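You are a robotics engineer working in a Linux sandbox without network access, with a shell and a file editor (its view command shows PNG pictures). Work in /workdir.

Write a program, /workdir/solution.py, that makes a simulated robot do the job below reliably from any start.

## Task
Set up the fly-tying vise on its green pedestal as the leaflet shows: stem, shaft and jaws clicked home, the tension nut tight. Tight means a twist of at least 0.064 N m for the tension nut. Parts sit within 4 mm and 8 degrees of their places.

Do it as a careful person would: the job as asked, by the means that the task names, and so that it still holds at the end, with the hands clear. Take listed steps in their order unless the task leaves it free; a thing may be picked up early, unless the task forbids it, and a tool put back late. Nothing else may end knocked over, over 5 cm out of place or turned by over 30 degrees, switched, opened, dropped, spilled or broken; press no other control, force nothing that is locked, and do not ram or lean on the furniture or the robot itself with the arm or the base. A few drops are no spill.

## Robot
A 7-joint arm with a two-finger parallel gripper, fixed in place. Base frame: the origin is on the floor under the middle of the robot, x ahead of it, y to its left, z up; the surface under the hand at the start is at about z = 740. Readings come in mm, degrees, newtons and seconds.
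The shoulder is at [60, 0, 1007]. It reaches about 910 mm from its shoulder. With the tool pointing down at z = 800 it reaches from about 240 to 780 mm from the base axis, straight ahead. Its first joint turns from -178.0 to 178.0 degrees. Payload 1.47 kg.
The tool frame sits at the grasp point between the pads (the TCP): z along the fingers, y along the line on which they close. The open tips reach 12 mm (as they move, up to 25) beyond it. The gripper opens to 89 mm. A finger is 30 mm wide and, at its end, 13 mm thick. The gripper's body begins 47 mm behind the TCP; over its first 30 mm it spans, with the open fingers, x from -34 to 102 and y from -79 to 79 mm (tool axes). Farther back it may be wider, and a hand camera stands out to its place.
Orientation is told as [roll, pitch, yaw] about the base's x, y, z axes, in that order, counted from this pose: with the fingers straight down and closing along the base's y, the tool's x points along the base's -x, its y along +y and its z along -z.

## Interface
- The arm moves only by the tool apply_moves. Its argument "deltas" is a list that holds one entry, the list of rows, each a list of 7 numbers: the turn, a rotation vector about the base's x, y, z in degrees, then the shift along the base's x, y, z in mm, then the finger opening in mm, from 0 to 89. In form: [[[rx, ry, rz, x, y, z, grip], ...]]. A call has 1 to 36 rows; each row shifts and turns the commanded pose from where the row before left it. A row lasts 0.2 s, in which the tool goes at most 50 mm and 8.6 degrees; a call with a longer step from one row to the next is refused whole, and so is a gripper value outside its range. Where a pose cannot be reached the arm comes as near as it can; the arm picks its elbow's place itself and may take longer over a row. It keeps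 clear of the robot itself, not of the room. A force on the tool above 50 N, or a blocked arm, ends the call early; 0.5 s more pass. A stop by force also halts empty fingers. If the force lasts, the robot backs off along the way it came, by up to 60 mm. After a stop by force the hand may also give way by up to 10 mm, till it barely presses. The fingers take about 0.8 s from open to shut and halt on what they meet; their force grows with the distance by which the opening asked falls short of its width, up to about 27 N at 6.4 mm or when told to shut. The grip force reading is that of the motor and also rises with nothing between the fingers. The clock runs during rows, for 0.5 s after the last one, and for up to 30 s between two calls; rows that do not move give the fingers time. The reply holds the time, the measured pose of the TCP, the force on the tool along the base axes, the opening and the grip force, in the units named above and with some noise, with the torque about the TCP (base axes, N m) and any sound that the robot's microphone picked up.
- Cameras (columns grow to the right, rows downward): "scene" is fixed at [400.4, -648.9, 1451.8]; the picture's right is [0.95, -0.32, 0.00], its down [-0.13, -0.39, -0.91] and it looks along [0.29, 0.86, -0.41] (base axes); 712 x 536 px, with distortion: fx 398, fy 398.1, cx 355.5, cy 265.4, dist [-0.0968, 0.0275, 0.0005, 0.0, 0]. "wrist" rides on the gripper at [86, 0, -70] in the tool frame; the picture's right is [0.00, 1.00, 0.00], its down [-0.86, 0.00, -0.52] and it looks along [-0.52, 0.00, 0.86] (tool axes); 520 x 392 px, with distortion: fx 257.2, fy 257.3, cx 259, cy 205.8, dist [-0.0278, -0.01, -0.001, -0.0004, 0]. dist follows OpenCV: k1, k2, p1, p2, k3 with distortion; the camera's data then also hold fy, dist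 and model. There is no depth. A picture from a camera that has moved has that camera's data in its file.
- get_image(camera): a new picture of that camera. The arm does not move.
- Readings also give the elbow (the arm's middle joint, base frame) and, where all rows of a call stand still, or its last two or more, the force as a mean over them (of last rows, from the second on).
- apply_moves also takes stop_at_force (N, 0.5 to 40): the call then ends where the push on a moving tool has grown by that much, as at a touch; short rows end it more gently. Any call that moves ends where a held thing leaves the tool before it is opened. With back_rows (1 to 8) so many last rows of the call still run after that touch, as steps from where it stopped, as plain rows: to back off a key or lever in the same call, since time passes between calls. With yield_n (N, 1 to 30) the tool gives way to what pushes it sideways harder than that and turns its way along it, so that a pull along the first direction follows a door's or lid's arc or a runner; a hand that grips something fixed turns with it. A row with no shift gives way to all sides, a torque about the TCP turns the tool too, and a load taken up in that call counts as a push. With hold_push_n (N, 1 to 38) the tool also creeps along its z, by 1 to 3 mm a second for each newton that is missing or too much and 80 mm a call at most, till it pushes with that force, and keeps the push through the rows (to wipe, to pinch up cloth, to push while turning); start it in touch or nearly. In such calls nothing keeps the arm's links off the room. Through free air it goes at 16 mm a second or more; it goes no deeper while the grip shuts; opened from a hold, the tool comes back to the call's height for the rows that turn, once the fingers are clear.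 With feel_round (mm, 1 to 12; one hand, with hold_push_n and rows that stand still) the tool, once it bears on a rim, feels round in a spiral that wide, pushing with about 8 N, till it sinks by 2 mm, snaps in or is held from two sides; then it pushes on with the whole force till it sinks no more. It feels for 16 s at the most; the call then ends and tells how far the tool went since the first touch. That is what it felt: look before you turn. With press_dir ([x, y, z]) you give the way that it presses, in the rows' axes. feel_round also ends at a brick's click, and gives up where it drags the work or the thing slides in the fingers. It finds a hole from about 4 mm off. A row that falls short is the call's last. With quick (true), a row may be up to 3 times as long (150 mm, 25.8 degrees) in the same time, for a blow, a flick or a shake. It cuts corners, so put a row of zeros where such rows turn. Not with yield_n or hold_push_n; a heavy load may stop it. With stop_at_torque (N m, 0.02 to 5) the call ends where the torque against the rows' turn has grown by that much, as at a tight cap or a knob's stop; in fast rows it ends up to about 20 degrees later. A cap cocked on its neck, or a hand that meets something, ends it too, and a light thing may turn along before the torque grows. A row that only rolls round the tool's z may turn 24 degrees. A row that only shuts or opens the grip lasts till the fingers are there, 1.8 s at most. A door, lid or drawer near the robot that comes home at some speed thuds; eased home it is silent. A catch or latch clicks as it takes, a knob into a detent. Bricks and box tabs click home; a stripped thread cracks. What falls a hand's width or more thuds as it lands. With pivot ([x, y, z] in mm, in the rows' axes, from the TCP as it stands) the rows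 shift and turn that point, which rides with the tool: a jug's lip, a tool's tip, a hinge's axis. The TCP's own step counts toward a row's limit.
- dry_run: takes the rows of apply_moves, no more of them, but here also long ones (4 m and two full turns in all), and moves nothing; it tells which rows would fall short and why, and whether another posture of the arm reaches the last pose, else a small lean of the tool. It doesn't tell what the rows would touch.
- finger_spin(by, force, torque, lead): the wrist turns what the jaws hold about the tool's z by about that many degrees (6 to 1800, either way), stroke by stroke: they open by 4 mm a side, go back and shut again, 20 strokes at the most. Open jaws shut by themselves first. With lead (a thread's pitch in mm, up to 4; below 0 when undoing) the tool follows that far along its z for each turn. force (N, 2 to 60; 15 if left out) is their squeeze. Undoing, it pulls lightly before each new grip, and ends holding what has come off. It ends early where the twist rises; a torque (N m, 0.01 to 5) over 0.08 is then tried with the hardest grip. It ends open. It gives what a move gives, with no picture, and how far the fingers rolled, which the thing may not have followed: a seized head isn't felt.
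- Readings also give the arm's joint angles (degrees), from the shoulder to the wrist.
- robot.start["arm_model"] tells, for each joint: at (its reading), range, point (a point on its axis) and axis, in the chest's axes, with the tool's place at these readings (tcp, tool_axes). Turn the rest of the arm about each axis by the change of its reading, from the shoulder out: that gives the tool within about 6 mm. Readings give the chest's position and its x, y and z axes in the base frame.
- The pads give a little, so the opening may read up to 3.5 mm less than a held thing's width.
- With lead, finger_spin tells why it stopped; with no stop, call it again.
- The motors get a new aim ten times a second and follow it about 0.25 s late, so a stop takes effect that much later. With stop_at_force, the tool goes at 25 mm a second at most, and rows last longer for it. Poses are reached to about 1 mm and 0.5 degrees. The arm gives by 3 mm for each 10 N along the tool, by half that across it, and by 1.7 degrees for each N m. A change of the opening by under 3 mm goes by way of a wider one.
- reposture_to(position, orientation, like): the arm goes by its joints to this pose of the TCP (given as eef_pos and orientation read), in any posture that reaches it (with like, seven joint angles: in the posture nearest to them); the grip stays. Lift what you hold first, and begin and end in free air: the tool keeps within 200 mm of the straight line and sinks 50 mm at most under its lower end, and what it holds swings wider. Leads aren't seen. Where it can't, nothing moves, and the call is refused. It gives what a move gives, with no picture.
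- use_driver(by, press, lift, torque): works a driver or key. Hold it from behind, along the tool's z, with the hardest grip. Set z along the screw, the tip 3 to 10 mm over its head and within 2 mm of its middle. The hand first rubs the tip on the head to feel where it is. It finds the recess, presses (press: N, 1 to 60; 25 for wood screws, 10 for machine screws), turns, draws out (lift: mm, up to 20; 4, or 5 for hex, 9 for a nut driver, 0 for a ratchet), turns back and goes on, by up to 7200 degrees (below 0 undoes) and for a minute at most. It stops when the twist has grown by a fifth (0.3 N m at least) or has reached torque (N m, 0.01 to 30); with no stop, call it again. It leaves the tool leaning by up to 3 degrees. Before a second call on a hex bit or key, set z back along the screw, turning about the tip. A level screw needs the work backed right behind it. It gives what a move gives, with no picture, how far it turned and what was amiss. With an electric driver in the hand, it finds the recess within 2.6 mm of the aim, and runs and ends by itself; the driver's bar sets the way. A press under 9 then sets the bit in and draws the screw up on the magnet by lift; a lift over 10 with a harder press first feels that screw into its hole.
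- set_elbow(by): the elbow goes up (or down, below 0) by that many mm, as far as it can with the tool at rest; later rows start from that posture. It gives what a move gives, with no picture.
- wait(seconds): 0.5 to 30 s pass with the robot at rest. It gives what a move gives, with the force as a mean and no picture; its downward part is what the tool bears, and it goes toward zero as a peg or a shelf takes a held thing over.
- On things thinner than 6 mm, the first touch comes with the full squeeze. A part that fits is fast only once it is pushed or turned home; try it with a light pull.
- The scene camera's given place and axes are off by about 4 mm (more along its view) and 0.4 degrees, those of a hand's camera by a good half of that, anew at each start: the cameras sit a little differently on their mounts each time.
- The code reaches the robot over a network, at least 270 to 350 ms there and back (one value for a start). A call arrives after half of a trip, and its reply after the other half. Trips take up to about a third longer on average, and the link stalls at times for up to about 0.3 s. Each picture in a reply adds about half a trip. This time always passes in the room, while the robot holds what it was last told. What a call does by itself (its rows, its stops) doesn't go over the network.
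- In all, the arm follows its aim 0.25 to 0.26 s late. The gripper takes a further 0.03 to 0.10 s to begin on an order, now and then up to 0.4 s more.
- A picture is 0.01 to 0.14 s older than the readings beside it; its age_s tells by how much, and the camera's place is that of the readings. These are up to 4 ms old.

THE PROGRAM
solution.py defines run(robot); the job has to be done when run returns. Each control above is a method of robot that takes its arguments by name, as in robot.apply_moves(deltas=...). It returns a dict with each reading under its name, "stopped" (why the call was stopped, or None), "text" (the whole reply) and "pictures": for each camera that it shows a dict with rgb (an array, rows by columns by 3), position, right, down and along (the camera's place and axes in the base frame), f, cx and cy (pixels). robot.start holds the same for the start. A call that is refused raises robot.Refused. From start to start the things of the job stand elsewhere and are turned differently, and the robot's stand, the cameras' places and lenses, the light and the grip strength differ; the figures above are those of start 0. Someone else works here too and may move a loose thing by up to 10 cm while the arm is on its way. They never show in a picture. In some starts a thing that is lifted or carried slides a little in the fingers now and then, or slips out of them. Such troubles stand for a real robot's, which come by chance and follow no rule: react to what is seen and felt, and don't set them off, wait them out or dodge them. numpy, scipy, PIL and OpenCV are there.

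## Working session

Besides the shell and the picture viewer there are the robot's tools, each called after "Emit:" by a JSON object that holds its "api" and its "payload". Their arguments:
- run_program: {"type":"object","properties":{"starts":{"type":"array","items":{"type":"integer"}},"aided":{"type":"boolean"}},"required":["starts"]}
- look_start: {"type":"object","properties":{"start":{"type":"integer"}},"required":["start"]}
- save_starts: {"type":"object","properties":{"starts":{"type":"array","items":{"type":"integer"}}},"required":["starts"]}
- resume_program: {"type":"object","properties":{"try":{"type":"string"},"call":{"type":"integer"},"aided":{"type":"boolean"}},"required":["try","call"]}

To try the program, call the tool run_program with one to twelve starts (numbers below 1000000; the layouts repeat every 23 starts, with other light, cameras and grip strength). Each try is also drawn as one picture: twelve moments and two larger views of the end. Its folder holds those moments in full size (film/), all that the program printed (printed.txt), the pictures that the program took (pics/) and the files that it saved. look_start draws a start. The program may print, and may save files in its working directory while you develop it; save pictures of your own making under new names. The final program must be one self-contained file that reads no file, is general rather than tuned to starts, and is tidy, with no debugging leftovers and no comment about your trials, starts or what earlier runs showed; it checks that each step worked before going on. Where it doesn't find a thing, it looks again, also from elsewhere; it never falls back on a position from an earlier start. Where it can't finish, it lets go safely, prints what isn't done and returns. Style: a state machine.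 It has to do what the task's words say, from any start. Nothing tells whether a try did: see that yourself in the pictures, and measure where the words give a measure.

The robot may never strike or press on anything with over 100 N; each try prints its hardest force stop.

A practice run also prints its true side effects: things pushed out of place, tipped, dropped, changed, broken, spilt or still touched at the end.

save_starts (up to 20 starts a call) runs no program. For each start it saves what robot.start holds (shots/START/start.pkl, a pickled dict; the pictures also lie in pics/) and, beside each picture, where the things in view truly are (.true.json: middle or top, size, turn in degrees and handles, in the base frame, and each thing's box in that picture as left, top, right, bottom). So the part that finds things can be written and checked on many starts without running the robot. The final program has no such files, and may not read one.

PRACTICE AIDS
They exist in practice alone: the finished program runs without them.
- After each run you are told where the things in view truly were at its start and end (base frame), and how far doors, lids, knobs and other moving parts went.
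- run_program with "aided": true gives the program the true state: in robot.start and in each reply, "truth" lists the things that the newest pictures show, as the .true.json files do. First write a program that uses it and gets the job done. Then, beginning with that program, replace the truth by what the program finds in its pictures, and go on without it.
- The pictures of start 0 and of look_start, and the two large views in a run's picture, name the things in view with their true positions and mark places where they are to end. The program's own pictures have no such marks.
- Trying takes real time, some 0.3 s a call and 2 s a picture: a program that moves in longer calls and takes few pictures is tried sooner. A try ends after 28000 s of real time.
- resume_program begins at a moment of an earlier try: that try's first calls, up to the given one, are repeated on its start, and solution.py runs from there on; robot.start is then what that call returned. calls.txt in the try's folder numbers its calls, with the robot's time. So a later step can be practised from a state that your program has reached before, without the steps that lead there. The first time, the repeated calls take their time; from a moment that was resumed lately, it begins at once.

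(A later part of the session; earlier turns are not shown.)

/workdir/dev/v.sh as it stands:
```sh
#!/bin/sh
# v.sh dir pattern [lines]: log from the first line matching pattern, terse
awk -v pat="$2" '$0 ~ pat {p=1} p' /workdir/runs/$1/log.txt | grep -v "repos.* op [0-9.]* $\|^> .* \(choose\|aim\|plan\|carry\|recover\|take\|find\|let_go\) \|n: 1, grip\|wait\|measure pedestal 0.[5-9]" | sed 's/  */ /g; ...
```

Emit:
{"api": "run_program", "payload": {"starts": [121,122,123,125,126,127,133], "aided": true}}

```text
start 121: the program ran to its end; ended at 4660 s after 2414 calls; force stops 0; side effects: none; picture: runs/051_start121/film.png
truly, at the start (base frame, mm): vise pedestal middle [502.0, 327.0, 759.0], turned -64.0 degrees; thread spool middle [349.0, 383.0, 754.0], turned -37.0 degrees; thread spool middle [296.0, 329.0, 754.0], turned -89.0 degrees; stacker cup middle [355.0, 204.0, 756.0], turned -13.0 degrees; stacker funnel middle [602.0, 393.0, 758.0], turned 153.0 degrees; stop collar middle [413.0, 244.0, 745.0], turned 23.0 degrees; bobbin cradle middle [255.0, 697.0, 784.0], turned -44.0 degrees; spacer sleeve middle [198.0, 593.0, 756.0], turned -131.0 degrees; sight plate arm middle [400.0, 709.0, 751.0], turned 47.0 degrees; sight plate middle [283.0, 608.0, 779.0], turned -45.0 degrees; vise head middle [616.0, 201.0, 769.0], turned -125.0 degrees; friction washer middle [286.0, 243.0, 742.0], turned -140.0 degrees; crank handle middle [436.0, 153.0, 746.0], turned 103.0 degrees; vise stem middle [223.0, 654.0, 824.0], turned -45.0 degrees; rotary shaft middle [722.0, 126.0, 770.0], turned -125.0 degrees; tension nut middle [585.0, 70.0, 761.0], turned -35.0 degrees
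truly, at the end (base frame, mm): vise pedestal middle [502.0, 327.0, 759.0], turned -64.0 degrees; thread spool middle [462.0, 332.0, 770.0], turned -39.0 degrees; thread spool middle [479.0, 296.0, 770.0], turned -122.0 degrees; stacker cup middle [446.0, 369.0, 772.0], turned -6.0 degrees; stacker funnel middle [446.0, 369.0, 782.0], turned 159.0 degrees; stop collar middle [539.0, 290.0, 821.0], turned 56.0 degrees; bobbin cradle middle [508.0, 352.0, 869.0], turned -63.0 degrees; spacer sleeve middle [540.0, 290.0, 849.0], turned -168.0 degrees; sight plate arm middle [534.0, 348.0, 864.0], turned -64.0 degrees; sight plate middle [535.0, 403.0, 890.0], turned -64.0 degrees; vise head middle [539.0, 291.0, 912.0], turned -154.0 degrees; friction washer middle [547.0, 276.0, 920.0], turned -156.0 degrees; crank handle middle [495.0, 276.0, 764.0], turned 167.0 degrees; vise stem middle [540.0, 290.0, 832.0], turned -64.0 degrees; rotary shaft middle [536.0, 297.0, 905.0], turned -154.0 degrees; tension nut middle [554.0, 261.0, 921.0], turned -57.0 degrees
sight arm: dropped on purpose
sight arm: it slipped out of the fingers
sight arm: no clear way for the arm
sight plate: dropped on purpose
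shaft: dropped on purpose
crank: dropped on purpose
crank: the hand has no room for it
crank: the hand has no room for it
crank: the hand has no room for it
crank: the hand has no room for it
crank: the hand has no room for it
crank: the hand has no room for it
crank: the hand has no room for it
crank: the hand has no room for it
crank: the hand has no room for it
crank: the hand has no room for it
crank: the hand has no room for it
crank: the hand has no room for it
GIVEUP crank
jaws: dropped on purpose
The vise is set up.
calls 2414 t 4659 cpu 679 real 3489
MB 376

start 122: the program ran to its end; ended at 3935 s after 2046 calls; force stops 0; side effects: none; picture: runs/051_start122/film.png
truly, at the start (base frame, mm): vise pedestal middle [305.0, 267.0, 759.0], turned -139.0 degrees; thread spool middle [58.0, 387.0, 754.0], turned -151.0 degrees; thread spool middle [-6.0, 526.0, 754.0], turned 159.0 degrees; stacker cup middle [736.0, 287.0, 756.0], turned 131.0 degrees; stacker funnel middle [382.0, 149.0, 758.0], turned 180.0 degrees; stop collar middle [155.0, 293.0, 745.0], turned -93.0 degrees; bobbin cradle middle [480.0, 374.0, 784.0], turned 167.0 degrees; spacer sleeve middle [292.0, 635.0, 748.0], turned -69.0 degrees; sight plate arm middle [296.0, 459.0, 759.0], turned -102.0 degrees; sight plate middle [248.0, 573.0, 779.0], turned -45.0 degrees; vise head middle [591.0, 187.0, 769.0], turned -128.0 degrees; friction washer middle [484.0, 22.0, 754.0], turned -150.0 degrees; crank handle middle [478.0, -57.0, 746.0], turned 44.0 degrees; vise stem middle [188.0, 619.0, 824.0], turned -45.0 degrees; rotary shaft middle [694.0, 108.0, 770.0], turned -128.0 degrees; tension nut middle [556.0, 57.0, 761.0], turned -38.0 degrees
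truly, at the end (base frame, mm): vise pedestal middle [378.0, 251.0, 759.0], turned -90.0 degrees; thread spool middle [344.0, 273.0, 770.0], turned -150.0 degrees; thread spool middle [345.0, 233.0, 770.0], turned 151.0 degrees; stacker cup middle [346.0, 314.0, 772.0], turned -154.0 degrees; stacker funnel middle [346.0, 313.0, 782.0], turned -119.0 degrees; stop collar middle [396.0, 201.0, 821.0], turned -138.0 degrees; bobbin cradle middle [395.0, 271.0, 869.0], turned -89.0 degrees; spacer sleeve middle [396.0, 201.0, 849.0], turned -25.0 degrees; sight plate arm middle [402.0, 259.0, 864.0], turned -75.0 degrees; sight plate middle [230.0, 524.0, 749.0], turned 157.0 degrees; vise head middle [396.0, 203.0, 912.0], turned -180.0 degrees; friction washer middle [396.0, 186.0, 920.0], turned -180.0 degrees; crank handle middle [397.0, 179.0, 949.0], turned 0.0 degrees; vise stem middle [396.0, 201.0, 832.0], turned -90.0 degrees; rotary shaft middle [396.0, 209.0, 905.0], turned -180.0 degrees; tension nut middle [396.0, 168.0, 920.0], turned -179.0 degrees
yellow spool: dropped on purpose
spacer sleeve: dropped on purpose
sight plate: dropped on purpose
sight plate: no clear way for the arm
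sight plate: it slipped out of the fingers
sight plate: the fingers closed to 2.9 mm instead of 62.6
sight plate: it slipped out of the fingers
solution.py:2348: UserWarning: Gimbal lock detected. Setting third angle to zero since it is not possible to uniquely determine all angles.
  self.travel(self.posture(self.short_of(transfer.lead), transfer.before))
GIVEUP sight plate
head: dropped on purpose
shaft: dropped on purpose
shaft: there is no place to look from
shaft: it is not on the vise
crank: dropped on purpose
jaws: dropped on purpose
The vise is set up.
calls 2046 t 3934 cpu 540 real 3171
MB 467

start 123: the program ran to its end; ended at 4694 s after 2501 calls; force stops 0; side effects: none; picture: runs/051_start123/film.png
truly, at the start (base frame, mm): vise pedestal middle [468.0, 351.0, 759.0], turned 75.0 degrees; thread spool middle [59.0, 612.0, 754.0], turned -28.0 degrees; thread spool middle [3.0, 545.0, 754.0], turned -91.0 degrees; stacker cup middle [459.0, 52.0, 764.0], turned 18.0 degrees; stacker funnel middle [620.0, -89.0, 766.0], turned 175.0 degrees; stop collar middle [290.0, 268.0, 745.0], turned -35.0 degrees; bobbin cradle middle [205.0, 420.0, 792.0], turned -33.0 degrees; spacer sleeve middle [248.0, 268.0, 747.0], turned -133.0 degrees; sight plate arm middle [369.0, 507.0, 756.0], turned -117.0 degrees; sight plate middle [245.0, 562.0, 779.0], turned -33.0 degrees; vise head middle [554.0, 171.0, 769.0], turned -127.0 degrees; friction washer middle [723.0, 223.0, 742.0], turned -85.0 degrees; crank handle middle [667.0, 4.0, 754.0], turned -6.0 degrees; vise stem middle [176.0, 595.0, 824.0], turned -33.0 degrees; rotary shaft middle [657.0, 93.0, 770.0], turned -127.0 degrees; tension nut middle [519.0, 41.0, 761.0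], turned -37.0 degrees
truly, at the end (base frame, mm): vise pedestal middle [398.0, 315.0, 759.0], turned 123.0 degrees; thread spool middle [416.0, 349.0, 770.0], turned -102.0 degrees; stop collar middle [355.0, 347.0, 821.0], turned -50.0 degrees; bobbin cradle middle [393.0, 288.0, 869.0], turned 123.0 degrees; spacer sleeve middle [355.0, 347.0, 849.0], turned -119.0 degrees; sight plate arm middle [368.0, 290.0, 864.0], turned 123.0 degrees; sight plate middle [374.0, 237.0, 890.0], turned 123.0 degrees; vise head middle [356.0, 346.0, 912.0], turned 34.0 degrees; crank handle middle [343.0, 366.0, 949.0], turned -146.0 degrees; vise stem middle [355.0, 347.0, 832.0], turned 123.0 degrees; rotary shaft middle [360.0, 340.0, 905.0], turned 34.0 degrees; tension nut middle [337.0, 374.0, 920.0], turned 34.0 degrees; vise jaw middle [395.0, 293.0, 902.0], turned 34.0 degrees; stem parts board middle [203.0, 462.0, 754.0], turned -33.0 degrees; head parts board middle [570.0, 50.0, 764.0], turned -37.0 degrees
yellow spool: dropped on purpose
stacker funnel: dropped on purpose
stem: dropped on purpose
bobbin cradle: the hand has no room
bobbin cradle: the hand has no room
bobbin cradle: the hand has no room
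bobbin cradle: the hand has no room
bobbin cradle: the hand has no room
bobbin cradle: the hand has no room
bobbin cradle: the hand has no room
spacer sleeve: it slipped out of the fingers
sight plate: dropped on purpose
head: dropped on purpose
shaft: dropped on purpose
crank: it slipped out of the fingers
jaws: it slipped out of the fingers
jaws: the arm refused a move (it found no way there; nothing moved)
jaws: the fingers closed to 14.7 mm instead of 11.7
jaws: there is no place to look from
The vise is set up.
calls 2495 t 4693 cpu 588 real 3815
MB 411

start 125: the program ran to its end; ended at 3273 s after 1706 calls; force stops 0; side effects: none; picture: runs/051_start125/film.png
truly, at the start (base frame, mm): vise pedestal middle [430.0, -84.0, 759.0], turned 79.0 degrees; thread spool middle [331.0, 391.0, 754.0], turned -94.0 degrees; thread spool middle [483.0, 422.0, 754.0], turned 91.0 degrees; stacker cup middle [307.0, -249.0, 756.0], turned 133.0 degrees; stacker funnel middle [405.0, -412.0, 766.0], turned -83.0 degrees; stop collar middle [302.0, 199.0, 753.0], turned 22.0 degrees; bobbin cradle middle [588.0, -91.0, 784.0], turned 66.0 degrees; spacer sleeve middle [606.0, 122.0, 748.0], turned 173.0 degrees; sight plate arm middle [463.0, 99.0, 756.0], turned 94.0 degrees; sight plate middle [530.0, 230.0, 779.0], turned -90.0 degrees; vise head middle [580.0, -244.0, 769.0], turned -172.0 degrees; friction washer middle [558.0, -343.0, 750.0], turned -32.0 degrees; crank handle middle [294.0, -174.0, 746.0], turned -58.0 degrees; vise stem middle [520.0, 305.0, 824.0], turned -90.0 degrees; rotary shaft middle [598.0, -372.0, 770.0], turned -172.0 degrees; tension nut middle [463.0, -312.0, 761.0], turned -82.0 degrees
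truly, at the end (base frame, mm): vise pedestal middle [430.0, -84.0, 759.0], turned 79.0 degrees; thread spool middle [459.0, -112.0, 770.0], turned 136.0 degrees; thread spool middle [467.0, -73.0, 770.0], turned 20.0 degrees; stacker cup middle [450.0, -152.0, 772.0], turned 145.0 degrees; stacker funnel middle [450.0, -152.0, 782.0], turned -48.0 degrees; stop collar middle [422.0, -32.0, 821.0], turned -35.0 degrees; bobbin cradle middle [411.0, -101.0, 869.0], turned 81.0 degrees; sight plate arm middle [392.0, -82.0, 864.0], turned 80.0 degrees; sight plate middle [359.0, -125.0, 890.0], turned -100.0 degrees; vise head middle [421.0, -33.0, 912.0], turned -11.0 degrees; friction washer middle [425.0, -16.0, 919.0], turned 22.0 degrees; crank handle middle [426.0, -10.0, 949.0], turned 169.0 degrees; rotary shaft middle [420.0, -40.0, 905.0], turned -11.0 degrees; tension nut middle [428.0, 1.0, 920.0], turned 169.0 degrees; vise jaw middle [315.0, -408.0, 750.0], turned -52.0 degrees; stem parts board middle [425.0, 210.0, 754.0], turned -90.0 degrees
stacker funnel: dropped on purpose
stem: dropped on purpose
sight arm: dropped on purpose
sight plate: dropped on purpose
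head: it slipped out of the fingers
head: the fingers met something on their way
head: the fingers met something on their way
head: the fingers met something on their way
shaft: dropped on purpose
washer: dropped on purpose
tension nut: dropped on purpose
jaws: dropped on purpose
jaws: no clear way for the arm
jaws: there is no place to look from
jaws: there is no place to look from
jaws: there is no place to look from
jaws: there is no place to look from
jaws: there is no place to look from
jaws: there is no place to look from
jaws: there is no place to look from
jaws: there is no place to look from
jaws: there is no place to look from
jaws: there is no place to look from
jaws: there is no place to look from
jaws: there is no place to look from
GIVEUP jaws
Not done: jaws.
calls 1706 t 3272 cpu 474 real 2621
MB 510

start 126: the program ran to its end; ended at 4788 s after 2470 calls; force stops 0; side effects: none; picture: runs/051_start126/film.png
truly, at the start (base frame, mm): vise pedestal middle [385.0, 294.0, 759.0], turned -48.0 degrees; thread spool middle [5.0, 597.0, 754.0], turned -147.0 degrees; thread spool middle [252.0, 251.0, 754.0], turned -29.0 degrees; stacker cup middle [215.0, 301.0, 756.0], turned -94.0 degrees; stacker funnel middle [490.0, 370.0, 758.0], turned 173.0 degrees; stop collar middle [528.0, 424.0, 745.0], turned 135.0 degrees; bobbin cradle middle [139.0, 470.0, 792.0], turned -45.0 degrees; spacer sleeve middle [238.0, 355.0, 748.0], turned 24.0 degrees; sight plate arm middle [363.0, 503.0, 751.0], turned -56.0 degrees; sight plate middle [206.0, 601.0, 779.0], turned -45.0 degrees; vise head middle [565.0, 233.0, 769.0], turned -131.0 degrees; friction washer middle [409.0, 10.0, 742.0], turned -38.0 degrees; crank handle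 middle [353.0, 154.0, 746.0], turned -77.0 degrees; vise stem middle [145.0, 647.0, 824.0], turned -45.0 degrees; rotary shaft middle [663.0, 149.0, 770.0], turned -131.0 degrees; tension nut middle [522.0, 106.0, 761.0], turned -41.0 degrees
truly, at the end (base frame, mm): vise pedestal middle [385.0, 294.0, 759.0], turned -48.0 degrees; thread spool middle [345.0, 287.0, 770.0], turned 124.0 degrees; thread spool middle [373.0, 258.0, 770.0], turned -19.0 degrees; stacker cup middle [320.0, 319.0, 772.0], turned 26.0 degrees; stacker funnel middle [320.0, 319.0, 782.0], turned -162.0 degrees; bobbin cradle middle [387.0, 322.0, 869.0], turned -50.0 degrees; sight plate arm middle [414.0, 324.0, 864.0], turned -50.0 degrees; sight plate middle [402.0, 377.0, 890.0], turned -50.0 degrees; vise head middle [432.0, 270.0, 912.0], turned -141.0 degrees; crank handle middle [446.0, 251.0, 949.0], turned 39.0 degrees; vise stem middle [432.0, 269.0, 832.0], turned 39.0 degrees; rotary shaft middle [427.0, 275.0, 905.0], turned -141.0 degrees; tension nut middle [453.0, 243.0, 920.0], turned -140.0 degrees; vise jaw middle [353.0, 398.0, 747.0], turned 123.0 degrees; head parts board middle [572.0, 113.0, 764.0], turned -41.0 degrees; stem parts board middle [146.0, 513.0, 754.0], turned -45.0 degrees
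red spool: dropped on purpose
stacker cup: dropped on purpose
stacker cup: it sticks 6.0 mm short of its place
stem: dropped on purpose
stem: it does not click
stop collar: dropped on purpose
bobbin cradle: the hand has no room
sight plate: dropped on purpose
shaft: dropped on purpose
washer: dropped on purpose
crank: dropped on purpose
crank: no clear way for the arm
tension nut: dropped on purpose
jaws: dropped on purpose
jaws: the hand has no room for it
jaws: the hand has no room for it
jaws: the hand has no room for it
jaws: the hand has no room for it
jaws: the hand has no room for it
jaws: the hand has no room for it
jaws: the hand has no room for it
jaws: the hand has no room for it
jaws: the hand has no room for it
jaws: the hand has no room for it
jaws: the hand has no room for it
jaws: the hand has no room for it
GIVEUP jaws
Not done: jaws.
calls 2469 t 4788 cpu 880 real 3984
MB 402

start 127: the program ran to its end; ended at 3459 s after 1808 calls; force stops 0; side effects: none; picture: runs/051_start127/film.png
truly, at the start (base frame, mm): vise pedestal middle [423.0, 247.0, 759.0], turned 103.0 degrees; thread spool middle [475.0, 484.0, 754.0], turned 125.0 degrees; thread spool middle [143.0, 620.0, 754.0], turned 36.0 degrees; stacker cup middle [684.0, -20.0, 764.0], turned 112.0 degrees; stacker funnel middle [573.0, 314.0, 758.0], turned 51.0 degrees; stop collar middle [511.0, 419.0, 745.0], turned -161.0 degrees; bobbin cradle middle [236.0, 431.0, 792.0], turned -48.0 degrees; spacer sleeve middle [481.0, 532.0, 748.0], turned -165.0 degrees; sight plate arm middle [278.0, 512.0, 759.0], turned 132.0 degrees; sight plate middle [310.0, 559.0, 779.0], turned -48.0 degrees; vise head middle [682.0, 227.0, 769.0], turned -131.0 degrees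; friction washer middle [370.0, 110.0, 742.0], turned 111.0 degrees; crank handle middle [760.0, 43.0, 754.0], turned -176.0 degrees; vise stem middle [252.0, 608.0, 824.0], turned -48.0 degrees; rotary shaft middle [779.0, 142.0, 770.0], turned -131.0 degrees; tension nut middle [638.0, 99.0, 761.0], turned -41.0 degrees
truly, at the end (base frame, mm): vise pedestal middle [451.0, 246.0, 759.0], turned 118.0 degrees; thread spool middle [491.0, 243.0, 770.0], turned -151.0 degrees; thread spool middle [472.0, 277.0, 770.0], turned -2.0 degrees; stacker cup middle [509.0, 205.0, 772.0], turned 166.0 degrees; stacker funnel middle [508.0, 205.0, 782.0], turned 81.0 degrees; bobbin cradle middle [445.0, 220.0, 869.0], turned 119.0 degrees; sight plate arm middle [419.0, 223.0, 864.0], turned 118.0 degrees; sight plate middle [420.0, 170.0, 890.0], turned -62.0 degrees; vise head middle [412.0, 280.0, 912.0], turned 28.0 degrees; crank handle middle [402.0, 301.0, 949.0], turned -152.0 degrees; vise stem middle [412.0, 281.0, 832.0], turned -152.0 degrees; rotary shaft middle [415.0, 274.0, 905.0], turned 28.0 degrees; tension nut middle [397.0, 310.0, 920.0], turned 27.0 degrees; vise jaw middle [445.0, 223.0, 902.0], turned 28.0 degrees; stem parts board middle [245.0, 473.0, 754.0], turned -48.0 degrees; head parts board middle [698.0, 98.0, 764.0], turned -41.0 degrees
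table: the pedestal is not where it was
red spool: dropped on purpose
stem: dropped on purpose
sight arm: dropped on purpose
sight arm: it slipped out of the fingers
sight plate: dropped on purpose
shaft: dropped on purpose
crank: dropped on purpose
jaws: dropped on purpose
The vise is set up.
calls 1807 t 3459 cpu 457 real 2809
MB 345

start 133: the program ran to its end; ended at 3399 s after 1773 calls; force stops 0; side effects: none; picture: runs/051_start133/film.png
truly, at the start (base frame, mm): vise pedestal middle [436.0, 422.0, 759.0], turned -138.0 degrees; thread spool middle [247.0, 277.0, 754.0], turned 96.0 degrees; thread spool middle [372.0, 519.0, 754.0], turned 91.0 degrees; stacker cup middle [341.0, 235.0, 756.0], turned -121.0 degrees; stacker funnel middle [395.0, 176.0, 758.0], turned 20.0 degrees; stop collar middle [300.0, 333.0, 745.0], turned -42.0 degrees; bobbin cradle middle [263.0, 761.0, 784.0], turned 158.0 degrees; spacer sleeve middle [380.0, 292.0, 748.0], turned -121.0 degrees; sight plate arm middle [255.0, 526.0, 759.0], turned -52.0 degrees; sight plate middle [241.0, 641.0, 779.0], turned -47.0 degrees; vise head middle [672.0, 251.0, 769.0], turned -152.0 degrees; friction washer middle [263.0, 392.0, 742.0], turned -157.0 degrees; crank handle middle [600.0, 297.0, 746.0], turned 166.0 degrees; vise stem middle [182.0, 689.0, 824.0], turned -47.0 degrees; rotary shaft middle [733.0, 137.0, 770.0], turned -152.0 degrees; tension nut middle [586.0, 147.0, 761.0], turned -62.0 degrees
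truly, at the end (base frame, mm): vise pedestal middle [469.0, 409.0, 759.0], turned -113.0 degrees; thread spool middle [446.0, 442.0, 770.0], turned 125.0 degrees; thread spool middle [431.0, 406.0, 770.0], turned 108.0 degrees; stacker cup middle [464.0, 479.0, 772.0], turned -87.0 degrees; stacker funnel middle [464.0, 479.0, 782.0], turned 68.0 degrees; stop collar middle [466.0, 356.0, 821.0], turned -42.0 degrees; bobbin cradle middle [491.0, 422.0, 869.0], turned -111.0 degrees; spacer sleeve middle [466.0, 356.0, 849.0], turned -136.0 degrees; sight plate arm middle [505.0, 399.0, 864.0], turned -112.0 degrees; sight plate middle [259.0, 548.0, 756.0], turned -53.0 degrees; vise head middle [466.0, 357.0, 912.0], turned 157.0 degrees; friction washer middle [460.0, 342.0, 919.0], turned -23.0 degrees; crank handle middle [458.0, 335.0, 949.0], turned -23.0 degrees; vise stem middle [466.0, 356.0, 832.0], turned -113.0 degrees; rotary shaft middle [470.0, 365.0, 905.0], turned 157.0 degrees; tension nut middle [453.0, 326.0, 919.0], turned -11.0 degrees
sight plate: dropped on purpose
sight plate: it slipped out of the fingers
sight plate: it slipped out of the fingers
sight plate: it slipped out of the fingers
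GIVEUP sight plate
shaft: dropped on purpose
washer: dropped on purpose
tension nut: dropped on purpose
shaft: there is no place to look from
shaft: there is no place to look from
shaft: there is no place to look from
shaft: there is no place to look from
shaft: there is no place to look from
shaft: there is no place to look from
shaft: there is no place to look from
shaft: there is no place to look from
shaft: there is no place to look from
shaft: there is no place to look from
shaft: there is no place to look from
shaft: there is no place to look from
shaft: there is no place to look from
shaft: there is no place to look from
GIVEUP shaft
Not done: shaft, jaws.
calls 1652 t 3395 cpu 525 real 2752
MB 395
```

```bash
cd /workdir/dev; cat > d.sh <<'E'
#!/bin/sh
# d.sh dir part [lines]: the story of a dropped part
awk -v pat="^DROP [0-9]* $2" '$0 ~ pat {p=1} p' /workdir/runs/$1/log.txt | grep "^DROP\|^ close\|^ plan\|^ stroke\|SETBACK\|GIVEUP\|^ hunt\|^ stock\|slid True\|^> .* \(check\|regrip\|put_on\|slot_in\|slide\) \|measure $2" | sed 's/  */ /g; s/\[ /[/g' | cut -c1-${W:-170} | head -${3:-30}
E
chmod +x d.sh; ./d.sh 051_start122 "sight plate" 50; echo; ./d.sh 051_start133 "sight plate" 50
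```

```text
DROP 674 sight plate f 0.54 from [420. 383. 996.]
 hunt ['sight plate'] ['[358. 384.5 740. ] r[61.5 79.6 80.5]']
 close sight plate 0.70 [358.5 384. 741.6] r[61.9 80.2 79.9] moved [0.4 -0.6 1.2] up [0. 1. -0.01] h 0.0 err [0.7 -0.1 0.4] 3
 stroke [10. 28. 0.] 9s
> 720 slide sight plate cpu 237
 close sight plate 0.76 [368.4 408.5 741.4] r[61.7 79.7 80.5] moved [-0.3 -3.6 0.2] up [0.01 1. 0.01] h 0.0 err [-0.3 -0.5 0.6] 3
 plan park g2.1 c3.8 lean 0/89 short 22.5 w 84.5 [0. -13.8 36. ] r[-69.3 -69.3 -69.3] up [0.2 -0. 1. ] 2s
! SETBACK 740 take sight plate no clear way for the arm
 close sight plate 0.74 [368.3 408.7 741.5] r[61.6 79.6 80.6] moved [-0.1 0.2 0.1] up [0.01 1. 0.01] h 0.0 err [-0.4 -0.3 0.7] 3
 plan park g2.3 c4.0 lean 1/86 short 16.5 w 62.6 [0. -20. 31.3] r[0. 127.3 127.3] up [-1. -0.1 0.1] 5s
 measure sight plate 0.79 moved [0. -0.2 -1.9] [-0.4 0.9 0. ] err [-0.4 -0.5 -1.6] 1
! SETBACK 787 carry sight plate it slipped out of the fingers
 stock 15 missing [] True
 close sight plate 0.76 [472.7 453.1 741.6] r[83.1 -42. -41.8] moved [-1. -1.4 1.9] up [-0. 1. -0.01] h 0.0 err [-0.5 -0.5 0.4] 3
 plan park g2.3 c3.3 lean 0/85 short 12.0 w 62.6 [0. -20.2 31.3] r[0. 127.3 127.3] up [-1. -0.1 0.3] 5s
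 measure sight plate 0.79 moved [0.2 1. -1.8] [0.2 -0.7 -0.1] err [-0.3 0.6 -1.8] 1
! SETBACK 858 take sight plate the fingers closed to 2.9 mm instead of 62.6
 close sight plate 0.27 [446.1 446.6 788.1] r[42.9 88.7 -40.9] moved [17.3 -12.9 43.7] up [-0.99 -0.03 -0.1 ] h 0.0 err [-12.2 -35.3 44.1] 3
 hunt ['sight plate'] ['[451.8 438.4 740.5] r[47.9 96.5 95.1]']
 close sight plate 0.70 [452.1 438.3 741.7] r[47.7 96. 95.4] moved [0.3 -0.1 1.4] up [0. 1. -0.01] h 0.0 err [-0. 0.3 0.5] 3
 plan park g2.3 c2.6 lean 0/87 short 10.5 w 62.6 [0. -20.1 31.3] r[0. 127.3 127.3] up [-1. -0.1 -0.3] 3s
 measure sight plate 0.79 moved [-0.8 1.1 -1.7] [0.2 -1. -0.2] err [-0.8 1.4 -1.7] 1
! SETBACK 933 carry sight plate it slipped out of the fingers
 hunt ['sight plate'] ['[330.1 459. 748.3] r[49.6 95.4 94.2]']
 close sight plate 0.63 [329.7 459. 749.2] r[49.1 94.5 94.7] moved [-0.4 0. 1.4] up [0.01 1. -0. ] h 0.0 err [0.2 0.2 0.2] 3
 plan park g5.4 c5.5 lean 0/90 short 0.0 w 62.6 [33. 13. 31.3] r[90. -0. -0.] up [1. 0. 0.] 2s
 measure sight plate 0.69 moved [-0.6 0.7 -1.7] [-0.1 -0.9 -0.2] err [-0.4 0.9 -1.9] 1
 close sight plate 0.72 [153.7 504.5 750.6] r[87. -29.8 -28.1] moved [-26.7 20.6 -40.1] up [0.01 1. -0.01] h 0.0 err [-1.1 0.5 1.2] 3
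 close sight plate 0.71 [154. 503.4 749.8] r[87.1 -29. -28.9] moved [0.3 -1.1 -0.6] up [-0. 1. -0.01] h 0.0 err [-0.9 -0.7 0.6] 3
 plan park g1.9 c2.4 lean 1/74 short 7.5 w 84.5 [0. -13.7 31. ] r[-69.3 -69.3 -69.3] up [0. -0.3 1. ] 4s
 measure sight plate 0.69 moved [0.7 1.4 -2.4] [-0.8 0.6 -0. ] err [-0.2 0.8 -1.3] 1
 slid True true [-0.7 0.4 0.2] 0.24 -> 0.79 [0. 0. 2.4] [0. 0.8 0. ]
 plan park g1.9 c2.5 lean -1/79 short 3.0 w 84.5 [0. -12.8 32. ] r[-69.8 -69.8 -68.9] up [0.3 -0.2 0.9] 1s
 close sight plate 0.69 [460.3 466. 741.2] r[30.3 -109.8 -109.9] moved [1.8 16.6 -42. ] up [0. 1. 0.] h 0.0 err [0.3 -0.2 0.2] 3
 close sight plate 0.65 [460.5 465.9 741.3] r[30.6 -109.8 -110. ] moved [0.1 -0. 0.1] up [-0. 1. 0.] h 0.0 err [0.4 -0.2 0.4] 3
 plan park g2.1 c3.3 lean 0/88 short 24.0 w 84.5 [0. -13.8 36. ] r[-69.3 -69.3 -69.3] up [0.1 -0. 1. ] 1s
 measure sight plate 0.71 moved [-0.4 1.1 -2. ] [-0.4 -0.1 -0. ] err [0. 0.8 -1.5] 1
 slid True true [-0.2 0.3 2.2] 0.47 -> 0.91 [0. 0. 0.6] [0. -1.5 0. ]
 plan park g2.1 c4.1 lean -1/86 short 24.0 w 84.5 [0. -11.6 35.1] r[-68.2 -68.2 -70. ] up [0.1 -0.1 1. ] 1s
GIVEUP 1130 sight plate [([229.0, 524.0, 749.0], [84.0, 2.0, 62.0])]
 close head 0.70 [592.5 186.1 777. ] r[0. 0. -37.3] moved [-0.2 -0.9 0.4] up [-0. 0. 1.] h 0.0 err [0.7 -0.3 -0.1] 3
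 plan fit g0.0 c0.0 lean 0/0 short 0 w 21.7 [7.4 0. 13.2] r[0. 180. 0.] up [-0. 0. 1.] 0s
DROP 1155 head f 0.00 from [592. 186. 792.]
 hunt ['head'] ['[592.6 186. 776.4] r[0. -0.3 -39.9]']
 close head 0.67 [592.5 185.8 777. ] r[0. -0. -39.5] moved [-0.1 -0.1 0.6] up [-0. 0. 1.] h 0.0 err [0.7 -0.6 -0.1] 3
 plan fit g0.0 c0.0 lean 0/0 short 0 w 21.7 [7.4 0. 13.2] r[0. 180. 0.] up [-0. -0. 1.] 0s
> 1210 put_on head cpu 385
> 1214 check head cpu 385
 close shaft 0.42 [686.8 113.6 785.7] r[0.6 0.2 -37.3] moved [-1. -0.3 0.6] up [-0.01 0.01 1. ] h 0.0 err [1. 0.3 0.6] 3
 plan fit g0.2 c0.3 lean 1/1 short 0 w 15.2 [-19. 0. -0.6] r[0. 180. 0.] up [0. -0. 1.] 1s

DROP 576 sight plate f 0.25 from [322. 612. 1094.]
 hunt ['sight plate'] ['[286.8 671.2 751.2] r[33.3 -96.9 -84.9]']
 close sight plate 0.62 [286.3 670.9 752.7] r[33.2 -97.2 -84.4] moved [-0.5 -0.3 1.4] up [0.27 0.96 -0. ] h 0.0 err [0.2 -0.4 -0.4] 3
 plan park g2.7 c2.8 lean 9/65 short 0.0 w 62.6 [-6.3 -15.2 31.3] r[25.1 113.4 113.4] up [-1. -0. 0.] 4s
 measure sight plate 0.72 moved [-0.6 0.5 -1.1] [0.5 -0.5 0. ] err [-0.4 0.2 -1.5] 1
 close sight plate 0.72 [166. 573.3 750.3] r[90.6 0.8 -0.1] moved [31.3 1.3 -40.3] up [-0.01 1. -0.01] h 0.0 err [0.2 -0. 1. ] 3
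 close sight plate 0.73 [165.5 572.9 750.1] r[90.8 0.2 0.1] moved [-0.6 -0.4 -0.3] up [-0. 1. -0.01] h 0.0 err [-0.4 -0.4 0.7] 3
 plan park g1.9 c2.5 lean 1/73 short 0.0 w 84.5 [0. -13.6 31. ] r[-69.3 -69.3 -69.3] up [-0. -0.3 1. ] 4s
 measure sight plate 0.70 moved [0.2 -0.5 -2. ] [-0.2 -0. -0.1] err [-0.2 -0.9 -1.4] 1
 slid True true [0.3 0.2 -0.2] 0.13 -> 0.78 [-0. 0. 3.] [0. 2.3 0. ]
 plan park g1.9 c3.5 lean -1/85 short 21.0 w 84.5 [0. -13.8 31.7] r[-71. -71. -68.2] up [0.1 -0.1 1. ] 1s
 close sight plate 0.75 [206.9 596.8 749.4] r[89. 5.1 4.7] moved [22.2 14.1 -34.4] up [-0.01 1. 0.02] h 0.0 err [0.4 -0.3 0.9] 3
 close sight plate 0.63 [207.1 596.8 749.3] r[89.7 5. 4.8] moved [0.1 -0.1 -0.5] up [-0. 1. 0.] h 0.0 err [0.5 -0.4 0.4] 3
 plan park g2.3 c3.0 lean 0/82 short 6.0 w 62.6 [0. -20.1 31.3] r[0. 127.3 127.3] up [-1. -0.1 0.2] 7s
 measure sight plate 0.77 moved [-1.1 -0.1 -1.5] [0.8 -0.2 -0.1] err [-0.7 -0.4 -1.6] 1
 slid True true [-0.6 -0. 3.4] 0.30 -> 0.87 [1.2 0. -0.2] [0. 0.8 0. ]
 plan park g2.3 c2.7 lean -1/67 short 24.0 w 62.6 [0.3 -16.4 31.3] r[0.8 126.9 126.9] up [-0.1 -0.4 -0.9] 2s
! SETBACK 752 carry sight plate it slipped out of the fingers
 hunt ['sight plate'] ['[88.8 469.9 753.7] r[58.7 -101.6 -114.9]']
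 close sight plate 0.67 [89.7 469.2 754.6] r[58.3 -101.2 -115.2] moved [0.8 -0.7 1.2] up [-0.32 0.95 0.01] h 0.0 err [1. -0.2 -0.2] 3
 plan park g2.6 c2.7 lean 2/73 short 0.0 w 62.6 [-4.7 -17.1 31.3] r[17.7 118.1 118.1] up [-1. -0. 0.] 3s
 measure sight plate 0.69 moved [-0.8 0.4 -1.3] [0. 0.5 0.1] err [0.2 0.2 -1.6] 1
 close sight plate 0.66 [160.4 604.9 749.7] r[89.3 -11.8 -10.6] moved [-29.2 4. -40.4] up [0.01 1. 0. ] h 0.0 err [-1.3 -0.4 0.8] 3
 close sight plate 0.63 [162. 604.6 750.9] r[90.8 -11.8 -11.2] moved [1.4 -0.3 0.3] up [0. 1. -0.02] h 0.0 err [0.1 -0.7 1.1] 3
 plan park g2.4 c4.0 lean 1/90 short 22.5 w 62.6 [-5. -20.3 31.3] r[0. 127.3 127.3] up [-1. -0. 0.2] 4s
 measure sight plate 0.75 moved [0.8 0.4 -1.6] [-1. 0.6 0.1] err [1. -0.3 -1.1] 1
! SETBACK 847 take sight plate it slipped out of the fingers
 stock 15 missing [] True
 close sight plate 0.62 [146.7 547.3 749.3] r[14.8 119.4 120.2] moved [0.2 -1.4 1.2] up [0. 1. 0.01] h 0.0 err [0.3 -0.3 0.5] 3
 plan park g2.5 c3.1 lean 0/85 short 15.0 w 62.6 [-5. -20.1 31.3] r[0. 127.3 127.3] up [-1. -0.1 -0. ] 3s
 measure sight plate 0.74 moved [-1.1 0.4 -1.4] [0.4 -0.4 -0.2] err [-0.9 0.1 -1.3] 1
 slid True true [-0.1 -0.1 2.5] 0.21 -> 0.76 [0. 0. 1.2] [0. -0.8 0. ]
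 plan park g2.5 c3.7 lean -1/85 short 7.5 w 62.6 [-5.4 -17.7 31.3] r[0.8 -126.9 -126.9] up [-1. -0.1 0.1] 1s
! SETBACK 922 carry sight plate it slipped out of the fingers
 hunt ['sight plate'] ['[409.7 171.1 741.1] r[90.6 -6.1 -6. ]']
 close sight plate 0.74 [409.6 171.2 741.5] r[90.1 -6.1 -6. ] moved [-0.2 0.1 0.7] up [0. 1. -0.] h 0.0 err [-0.7 0.1 0.4] 3
 plan park g2.1 c3.4 lean 0/81 short 19.5 w 84.5 [0. -13.8 26. ] r[-69.3 -69.3 -69.3] up [0. -0.2 1. ] 2s
 measure sight plate 0.73 moved [0.5 0.9 -2. ] [-0.3 0.1 0. ] err [-0.1 1.1 -1.4] 1
 slid True true [-0.2 -0. 0.4] 0.18 -> 0.76 [-0. 0. 1.8] [0. 0.8 0. ]
 plan park g2.1 c3.1 lean -1/80 short 21.0 w 84.5 [0. -12.8 26.2] r[-69.8 -69.8 -68.9] up [0.1 -0.2 1. ] 1s
GIVEUP 1000 sight plate [([259.0, 548.0, 756.0], [84.0, 2.0, 62.0])]
 close head 0.57 [672.3 249.5 777. ] r[-0. -0. -62.1] moved [0.6 -0.9 1.2] up [0. 0. 1.] h 0.0 err [-0.1 -0.6 -0.1] 3
 plan fit g0.0 c0.0 lean 0/0 short 0 w 21.7 [7.4 0. 13.2] r[0. 180. 0.] up [0. -0. 1.] 0s
> 1032 put_on head cpu 324
> 1037 check head cpu 324
 close shaft 0.40 [728.8 143.7 785.8] r[-0.4 0.2 -61.9] moved [0.2 -0.8 1. ] up [0. -0.01 1. ] h 0.0 err [-0. -1.3 0.8] 3
 plan fit g0.2 c0.3 lean 0/1 short 0 w 15.2 [-19. 0. -0.6] r[0. 180. 0.] up [0. 0. 1.] 1s
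DROP 1088 shaft f 0.00 from [732. 137. 798.]
 hunt ['shaft'] ['[728.4 144. 784.3] r[0.9 -0.2 -61.4]']
 close shaft 0.45 [728.4 143.8 785.7] r[-0. 0.3 -61.8] moved [-0.3 -0.3 1.4] up [-0. -0. 1.] h 0.0 err [0.6 -1.1 0.6] 3
```

```bash
cd /workdir/dev; for r in 121 123 125 126 127; do W=150 ./d.sh 051_start$r "sight plate" 60 | awk '/close head|close shaft/ {exit} {print}' | grep -v "^ measure\|check\|^ hunt"; echo; done
```

```text
DROP 728 sight plate f 0.07 from [284. 608. 848.]
 close sight plate 0.63 [284.1 607.8 748.1] r[-0.2 -0.1 135.1] moved [0.3 0. 2.2] up [-0. -0. 1.] h 0.0 err [1. -0.3 0.4] 3
 plan fit g0.0 c0.0 lean 0/3 short 0 w 2.4 [0. 0. 65.8] r[0. 180. 0.] up [-0.1 0. 1. ] 0s
> 789 slot_in sight plate cpu 225

DROP 1080 sight plate f 0.55 from [361. 381. 955.]
 close sight plate 0.64 [275.8 488.4 748. ] r[0.1 0. -50.5] moved [0.4 0. 1.8] up [-0. 0. 1.] h 0.0 err [-0.2 0.4 0.3] 3
 plan fit g0.0 c0.0 lean 0/3 short 0 w 2.4 [0. 0. 65.8] r[0. 180. 0.] up [0.1 -0. 1. ] 0s
> 1141 slot_in sight plate cpu 345

DROP 710 sight plate f 0.00 from [530. 231. 814.]
 close sight plate 0.57 [529.7 235.1 748.3] r[0.6 -0.1 89.9] moved [-0.3 -0.1 1.9] up [0.01 0.01 1. ] h 0.0 err [-0.1 -0.1 0.6] 3
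 plan fit g0.0 c0.1 lean 1/4 short 0 w 2.4 [0. 0. 65.8] r[0. 180. 0.] up [-0.1 0. 1. ] 0s
> 763 slot_in sight plate cpu 233

DROP 961 sight plate f 0.00 from [205. 602. 812.]
 close sight plate 0.59 [203.2 603.7 748.2] r[-0.1 0.5 134.8] moved [-0. -0. 2.1] up [-0. 0.01 1. ] h 0.0 err [0.2 -0.1 0.5] 3
 plan fit g0.0 c0.0 lean 0/4 short 0 w 2.4 [0. 0. 65.8] r[0. 180. 0.] up [-0.1 0. 1. ] 0s
> 1021 slot_in sight plate cpu 276

DROP 804 sight plate f 0.19 from [375. 479. 876.]
 close sight plate 0.64 [365.1 489.6 748.1] r[0.1 -0.3 127.5] moved [0.4 -0.5 1.5] up [0. -0. 1.] h 0.0 err [1. -0.6 0.4] 3
 plan fit g0.0 c0.0 lean 0/3 short 0 w 2.4 [0. 0. 65.8] r[0. 180. 0.] up [0.1 -0. 1. ] 0s
> 862 slot_in sight plate cpu 268
```

```bash
cd /workdir/dev; grep -n "plan park g5.4" ../runs/051_start122/log.txt; W=190 ./v.sh 051_start122 "plan park g5.4" 24; echo;  W=190 ./v.sh 051_start133 "plan park g2.7 c2.8" 22
```

```text
1007: plan park g5.4 c5.5 lean 0/90 short 0.0 w 62.6 [33.  13.  31.3] r[90. -0. -0.] up [1. 0. 0.] 2s
 plan park g5.4 c5.5 lean 0/90 short 0.0 w 62.6 [33. 13. 31.3] r[90. -0. -0.] up [1. 0. 0.] 2s
 measure sight plate 0.69 moved [-0.6 0.7 -1.7] [-0.1 -0.9 -0.2] err [-0.4 0.9 -1.9] 1
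 983 {saf: 4, sum: [-0.2, 0.2, -40.0], n: 14, grip: 71.6} [374.7, 450.7, 767.0] F [0.2, -0.2, 0.2] op 72.0 
 984 {saf: 2, sum: [-0.0, 0.0, -10.3], n: 15, grip: 71.6} [376.0, 449.3, 758.1] F [-0.1, 0.1, 1.1] op 72.0 stopped in row 14: touch; the commanded pose now lies on the row's line, as far alo
 988 {saf: 8, sum: [0.0, 0.0, 45.0], n: 16} [374.8, 449.1, 802.6] F [0.2, 0.7, 0.3] op 61.9 
 slid False true [0.3 0.1 3.2] 0.77
> 994 lay_down sight plate cpu 335
 995 {saf: 3, sum: [0.0, 0.0, -34.5], n: 24} [154.3, 462.9, 822.0] F [0.2, 0.2, 0.0] op 61.9 stopped in row 24: touch; the commanded pose now lies on the row's line, as far along as the tool
 996 {push: 1, n: 4} [154.2, 462.9, 821.9] F [-0.5, -0.4, 2.6] op 61.9 
 998 {saf: 8, sum: [-35.8, 27.3, 0.1], n: 10, grip: 71.6} [118.2, 491.2, 821.3] F [0.2, -1.0, 0.0] op 71.9 
 measure sight arm 0.72 moved [ 0.1 -0.1 0. ] [0.3 0.4 0. ] rel [0.1 0.1 0.7] r[-1.2 -2.8 0.5] err [-0.9 -0.6 -0.4] 3
 close sight plate 0.72 [153.7 504.5 750.6] r[ 87. -29.8 -28.1] moved [-26.7 20.6 -40.1] up [ 0.01 1. -0.01] h 0.0 err [-1.1 0.5 1.2] 3
 close sight plate 0.71 [154. 503.4 749.8] r[ 87.1 -29. -28.9] moved [ 0.3 -1.1 -0.6] up [-0. 1. -0.01] h 0.0 err [-0.9 -0.7 0.6] 3
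 plan park g1.9 c2.4 lean 1/74 short 7.5 w 84.5 [ 0. -13.7 31. ] r[-69.3 -69.3 -69.3] up [ 0. -0.3 1. ] 4s
 measure sight plate 0.69 moved [ 0.7 1.4 -2.4] [-0.8 0.6 -0. ] err [-0.2 0.8 -1.3] 1
 1040 {saf: 4, sum: [0.1, 0.3, -40.0], n: 14, grip: 89.0} [135.0, 478.0, 767.2] F [0.2, 0.5, 0.7] op 88.7 
 1041 {saf: 2, sum: [0.0, 0.0, -9.4], n: 14, grip: 89.0} [134.3, 479.0, 760.4] F [-0.2, -0.5, 1.6] op 88.7 stopped in row 13: touch; the commanded pose now lies on the row's line, as far alo
 1045 {saf: 8, sum: [0.0, 0.0, 45.0], n: 16} [135.5, 478.1, 804.6] F [0.2, 0.2, 0.8] op 84.0 
 slid True true [-0.7 0.4 0.2] 0.24 -> 0.79 [0. 0. 2.4] [0. 0.8 0. ]
 plan park g1.9 c2.5 lean -1/79 short 3.0 w 84.5 [ 0. -12.8 32. ] r[-69.8 -69.8 -68.9] up [ 0.3 -0.2 0.9] 1s
 slid False true [-1. -0.2 1. ] 0.91
> 1055 lay_down sight plate cpu 349
 1056 {saf: 3, sum: [-0.0, 0.0, -51.0], n: 34} [451.4, 463.6, 791.0] F [0.4, 0.2, -0.1] op 84.0 the forearm leant on something, up to 12 N
 1058 {saf: 8, sum: [23.4, -37.5, 8.7], n: 9, grip: 89.0} [471.4, 427.1, 799.2] F [0.0, 0.8, -0.3] op 88.6 the forearm leant on something, up to 9 N

 plan park g2.7 c2.8 lean 9/65 short 0.0 w 62.6 [ -6.3 -15.2 31.3] r[ 25.1 113.4 113.4] up [-1. -0. 0.] 4s
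 measure sight plate 0.72 moved [-0.6 0.5 -1.1] [ 0.5 -0.5 0. ] err [-0.4 0.2 -1.5] 1
 626 {saf: 4, sum: [4.5, 5.8, -44.4], n: 16, grip: 71.6} [260.1, 688.8, 768.4] F [0.2, -0.2, -0.1] op 71.7 
 630 {saf: 8, sum: [0.0, 0.0, 45.0], n: 16} [260.0, 688.5, 812.6] F [0.8, 0.7, -0.1] op 62.2 
 slid False true [0.4 0.2 0.9] 0.62
> 636 lay_down sight plate cpu 196
 637 {saf: 3, sum: [0.0, 0.0, -34.5], n: 24} [149.2, 541.4, 796.3] F [0.7, 0.9, 0.3] op 62.2 stopped in row 24: touch; the commanded pose now lies on the row's line, as far along as the tool
 638 {push: 1, n: 4} [149.3, 541.5, 796.2] F [0.4, 0.3, 2.9] op 62.2 
 640 {saf: 8, sum: [40.8, 2.2, 18.9], n: 9, grip: 71.6} [190.0, 543.9, 815.2] F [0.0, 0.3, 0.1] op 71.9 
 measure sight arm 0.63 moved [ 0.4 -0.1 0.2] [ 0.1 0.1 -0. ] rel [0.1 0.6 0.8] r[-1.5 -2.4 -0.2] err [ 0.3 -0.3 -0.1] 3
 close sight plate 0.72 [166. 573.3 750.3] r[90.6 0.8 -0.1] moved [ 31.3 1.3 -40.3] up [-0.01 1. -0.01] h 0.0 err [ 0.2 -0. 1. ] 3
 close sight plate 0.73 [165.5 572.9 750.1] r[90.8 0.2 0.1] moved [-0.6 -0.4 -0.3] up [-0. 1. -0.01] h 0.0 err [-0.4 -0.4 0.7] 3
 plan park g1.9 c2.5 lean 1/73 short 0.0 w 84.5 [ 0. -13.6 31. ] r[-69.3 -69.3 -69.3] up [-0. -0.3 1. ] 4s
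 measure sight plate 0.70 moved [ 0.2 -0.5 -2. ] [-0.2 -0. -0.1] err [-0.2 -0.9 -1.4] 1
 677 {saf: 4, sum: [-0.1, 0.5, -40.0], n: 14, grip: 89.0} [166.2, 540.3, 767.6] F [-0.2, -0.4, 0.0] op 88.6 
 678 {saf: 2, sum: [-0.0, 0.1, -9.4], n: 14, grip: 89.0} [166.1, 540.9, 760.3] F [-0.3, -0.3, 0.4] op 88.6 stopped in row 13: touch; the commanded pose now lies on the row's line, as far alo
 682 {saf: 8, sum: [0.0, 0.0, 45.0], n: 16} [164.6, 541.9, 804.8] F [0.4, 0.5, 0.2] op 84.2 
 slid True true [ 0.3 0.2 -0.2] 0.13 -> 0.78 [-0. 0. 3.] [0. 2.3 0. ]
 plan park g1.9 c3.5 lean -1/85 short 21.0 w 84.5 [ 0. -13.8 31.7] r[-71. -71. -68.2] up [ 0.1 -0.1 1. ] 1s
 689 reposture_to REFUSED it found no way there; nothing moved {'position': array([172.8, 585.2, 943.6]), 'orientation': array([112.5, -21.1, 15.3]), 'like': array([ 13.6, 49.6, 49.1, 123.6,
 slid False true [-0.2 -0.1 0.2] 0.81
> 694 lay_down sight plate cpu 211
```

```bash
cd /workdir; ls; wc -l src/*; ls dev; ls -d */ | head -80
```

```text
dev
pics
runs
shots
solution.py
src
start0
   265 src/a_geom.py
   134 src/b_kinematics.py
   261 src/c_vision.py
   279 src/d_parts.py
    99 src/e_arm.py
   235 src/f_plan.py
   264 src/g_find.py
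   265 src/h_grasp.py
   108 src/i_drag.py
   693 src/j_job.py
  2603 total
base.py
build.py
cal1.npy
d.sh
dbg.py
dimfit.py
ed.py
fit1.py
fit2.py
fit3.py
fit4.pkl
fit4.py
fit5.py
hook.py
kin.py
leaf.py
lg.sh
lib.py
m_scene0.png
m_scene1.png
m_wrist0.png
m_wrist1.png
mont.py
mont2.py
noise.py
orth.py
q.py
rec.py
res.sh
s.sh
sheet.py
showsurvey.py
src_049
src_050
src_old
st.py
st2.py
sv.py
t_a.py
t_b.py
t_board.py
t_c.py
t_d.py
t_dbg.py
t_fix.py
t_g.py
t_green.py
t_ik.py
t_jaw.py
t_l.py
t_m.py
t_mc.py
t_mount.py
t_peg.py
t_pick.py
t_plan.py
t_r.py
t_rest.py
t_sim.py
t_why.py
t_x.py
t_y.py
tab.py
top.py
truth.py
v.png
v.sh
v2.png
wl.py
worlds
x_drop.py
x_drop_old.py
x_job.py
x_mast.py
x_rep.py
x_run.py
x_survey.py
x_w1.py
dev/
pics/
runs/
shots/
src/
start0/
```

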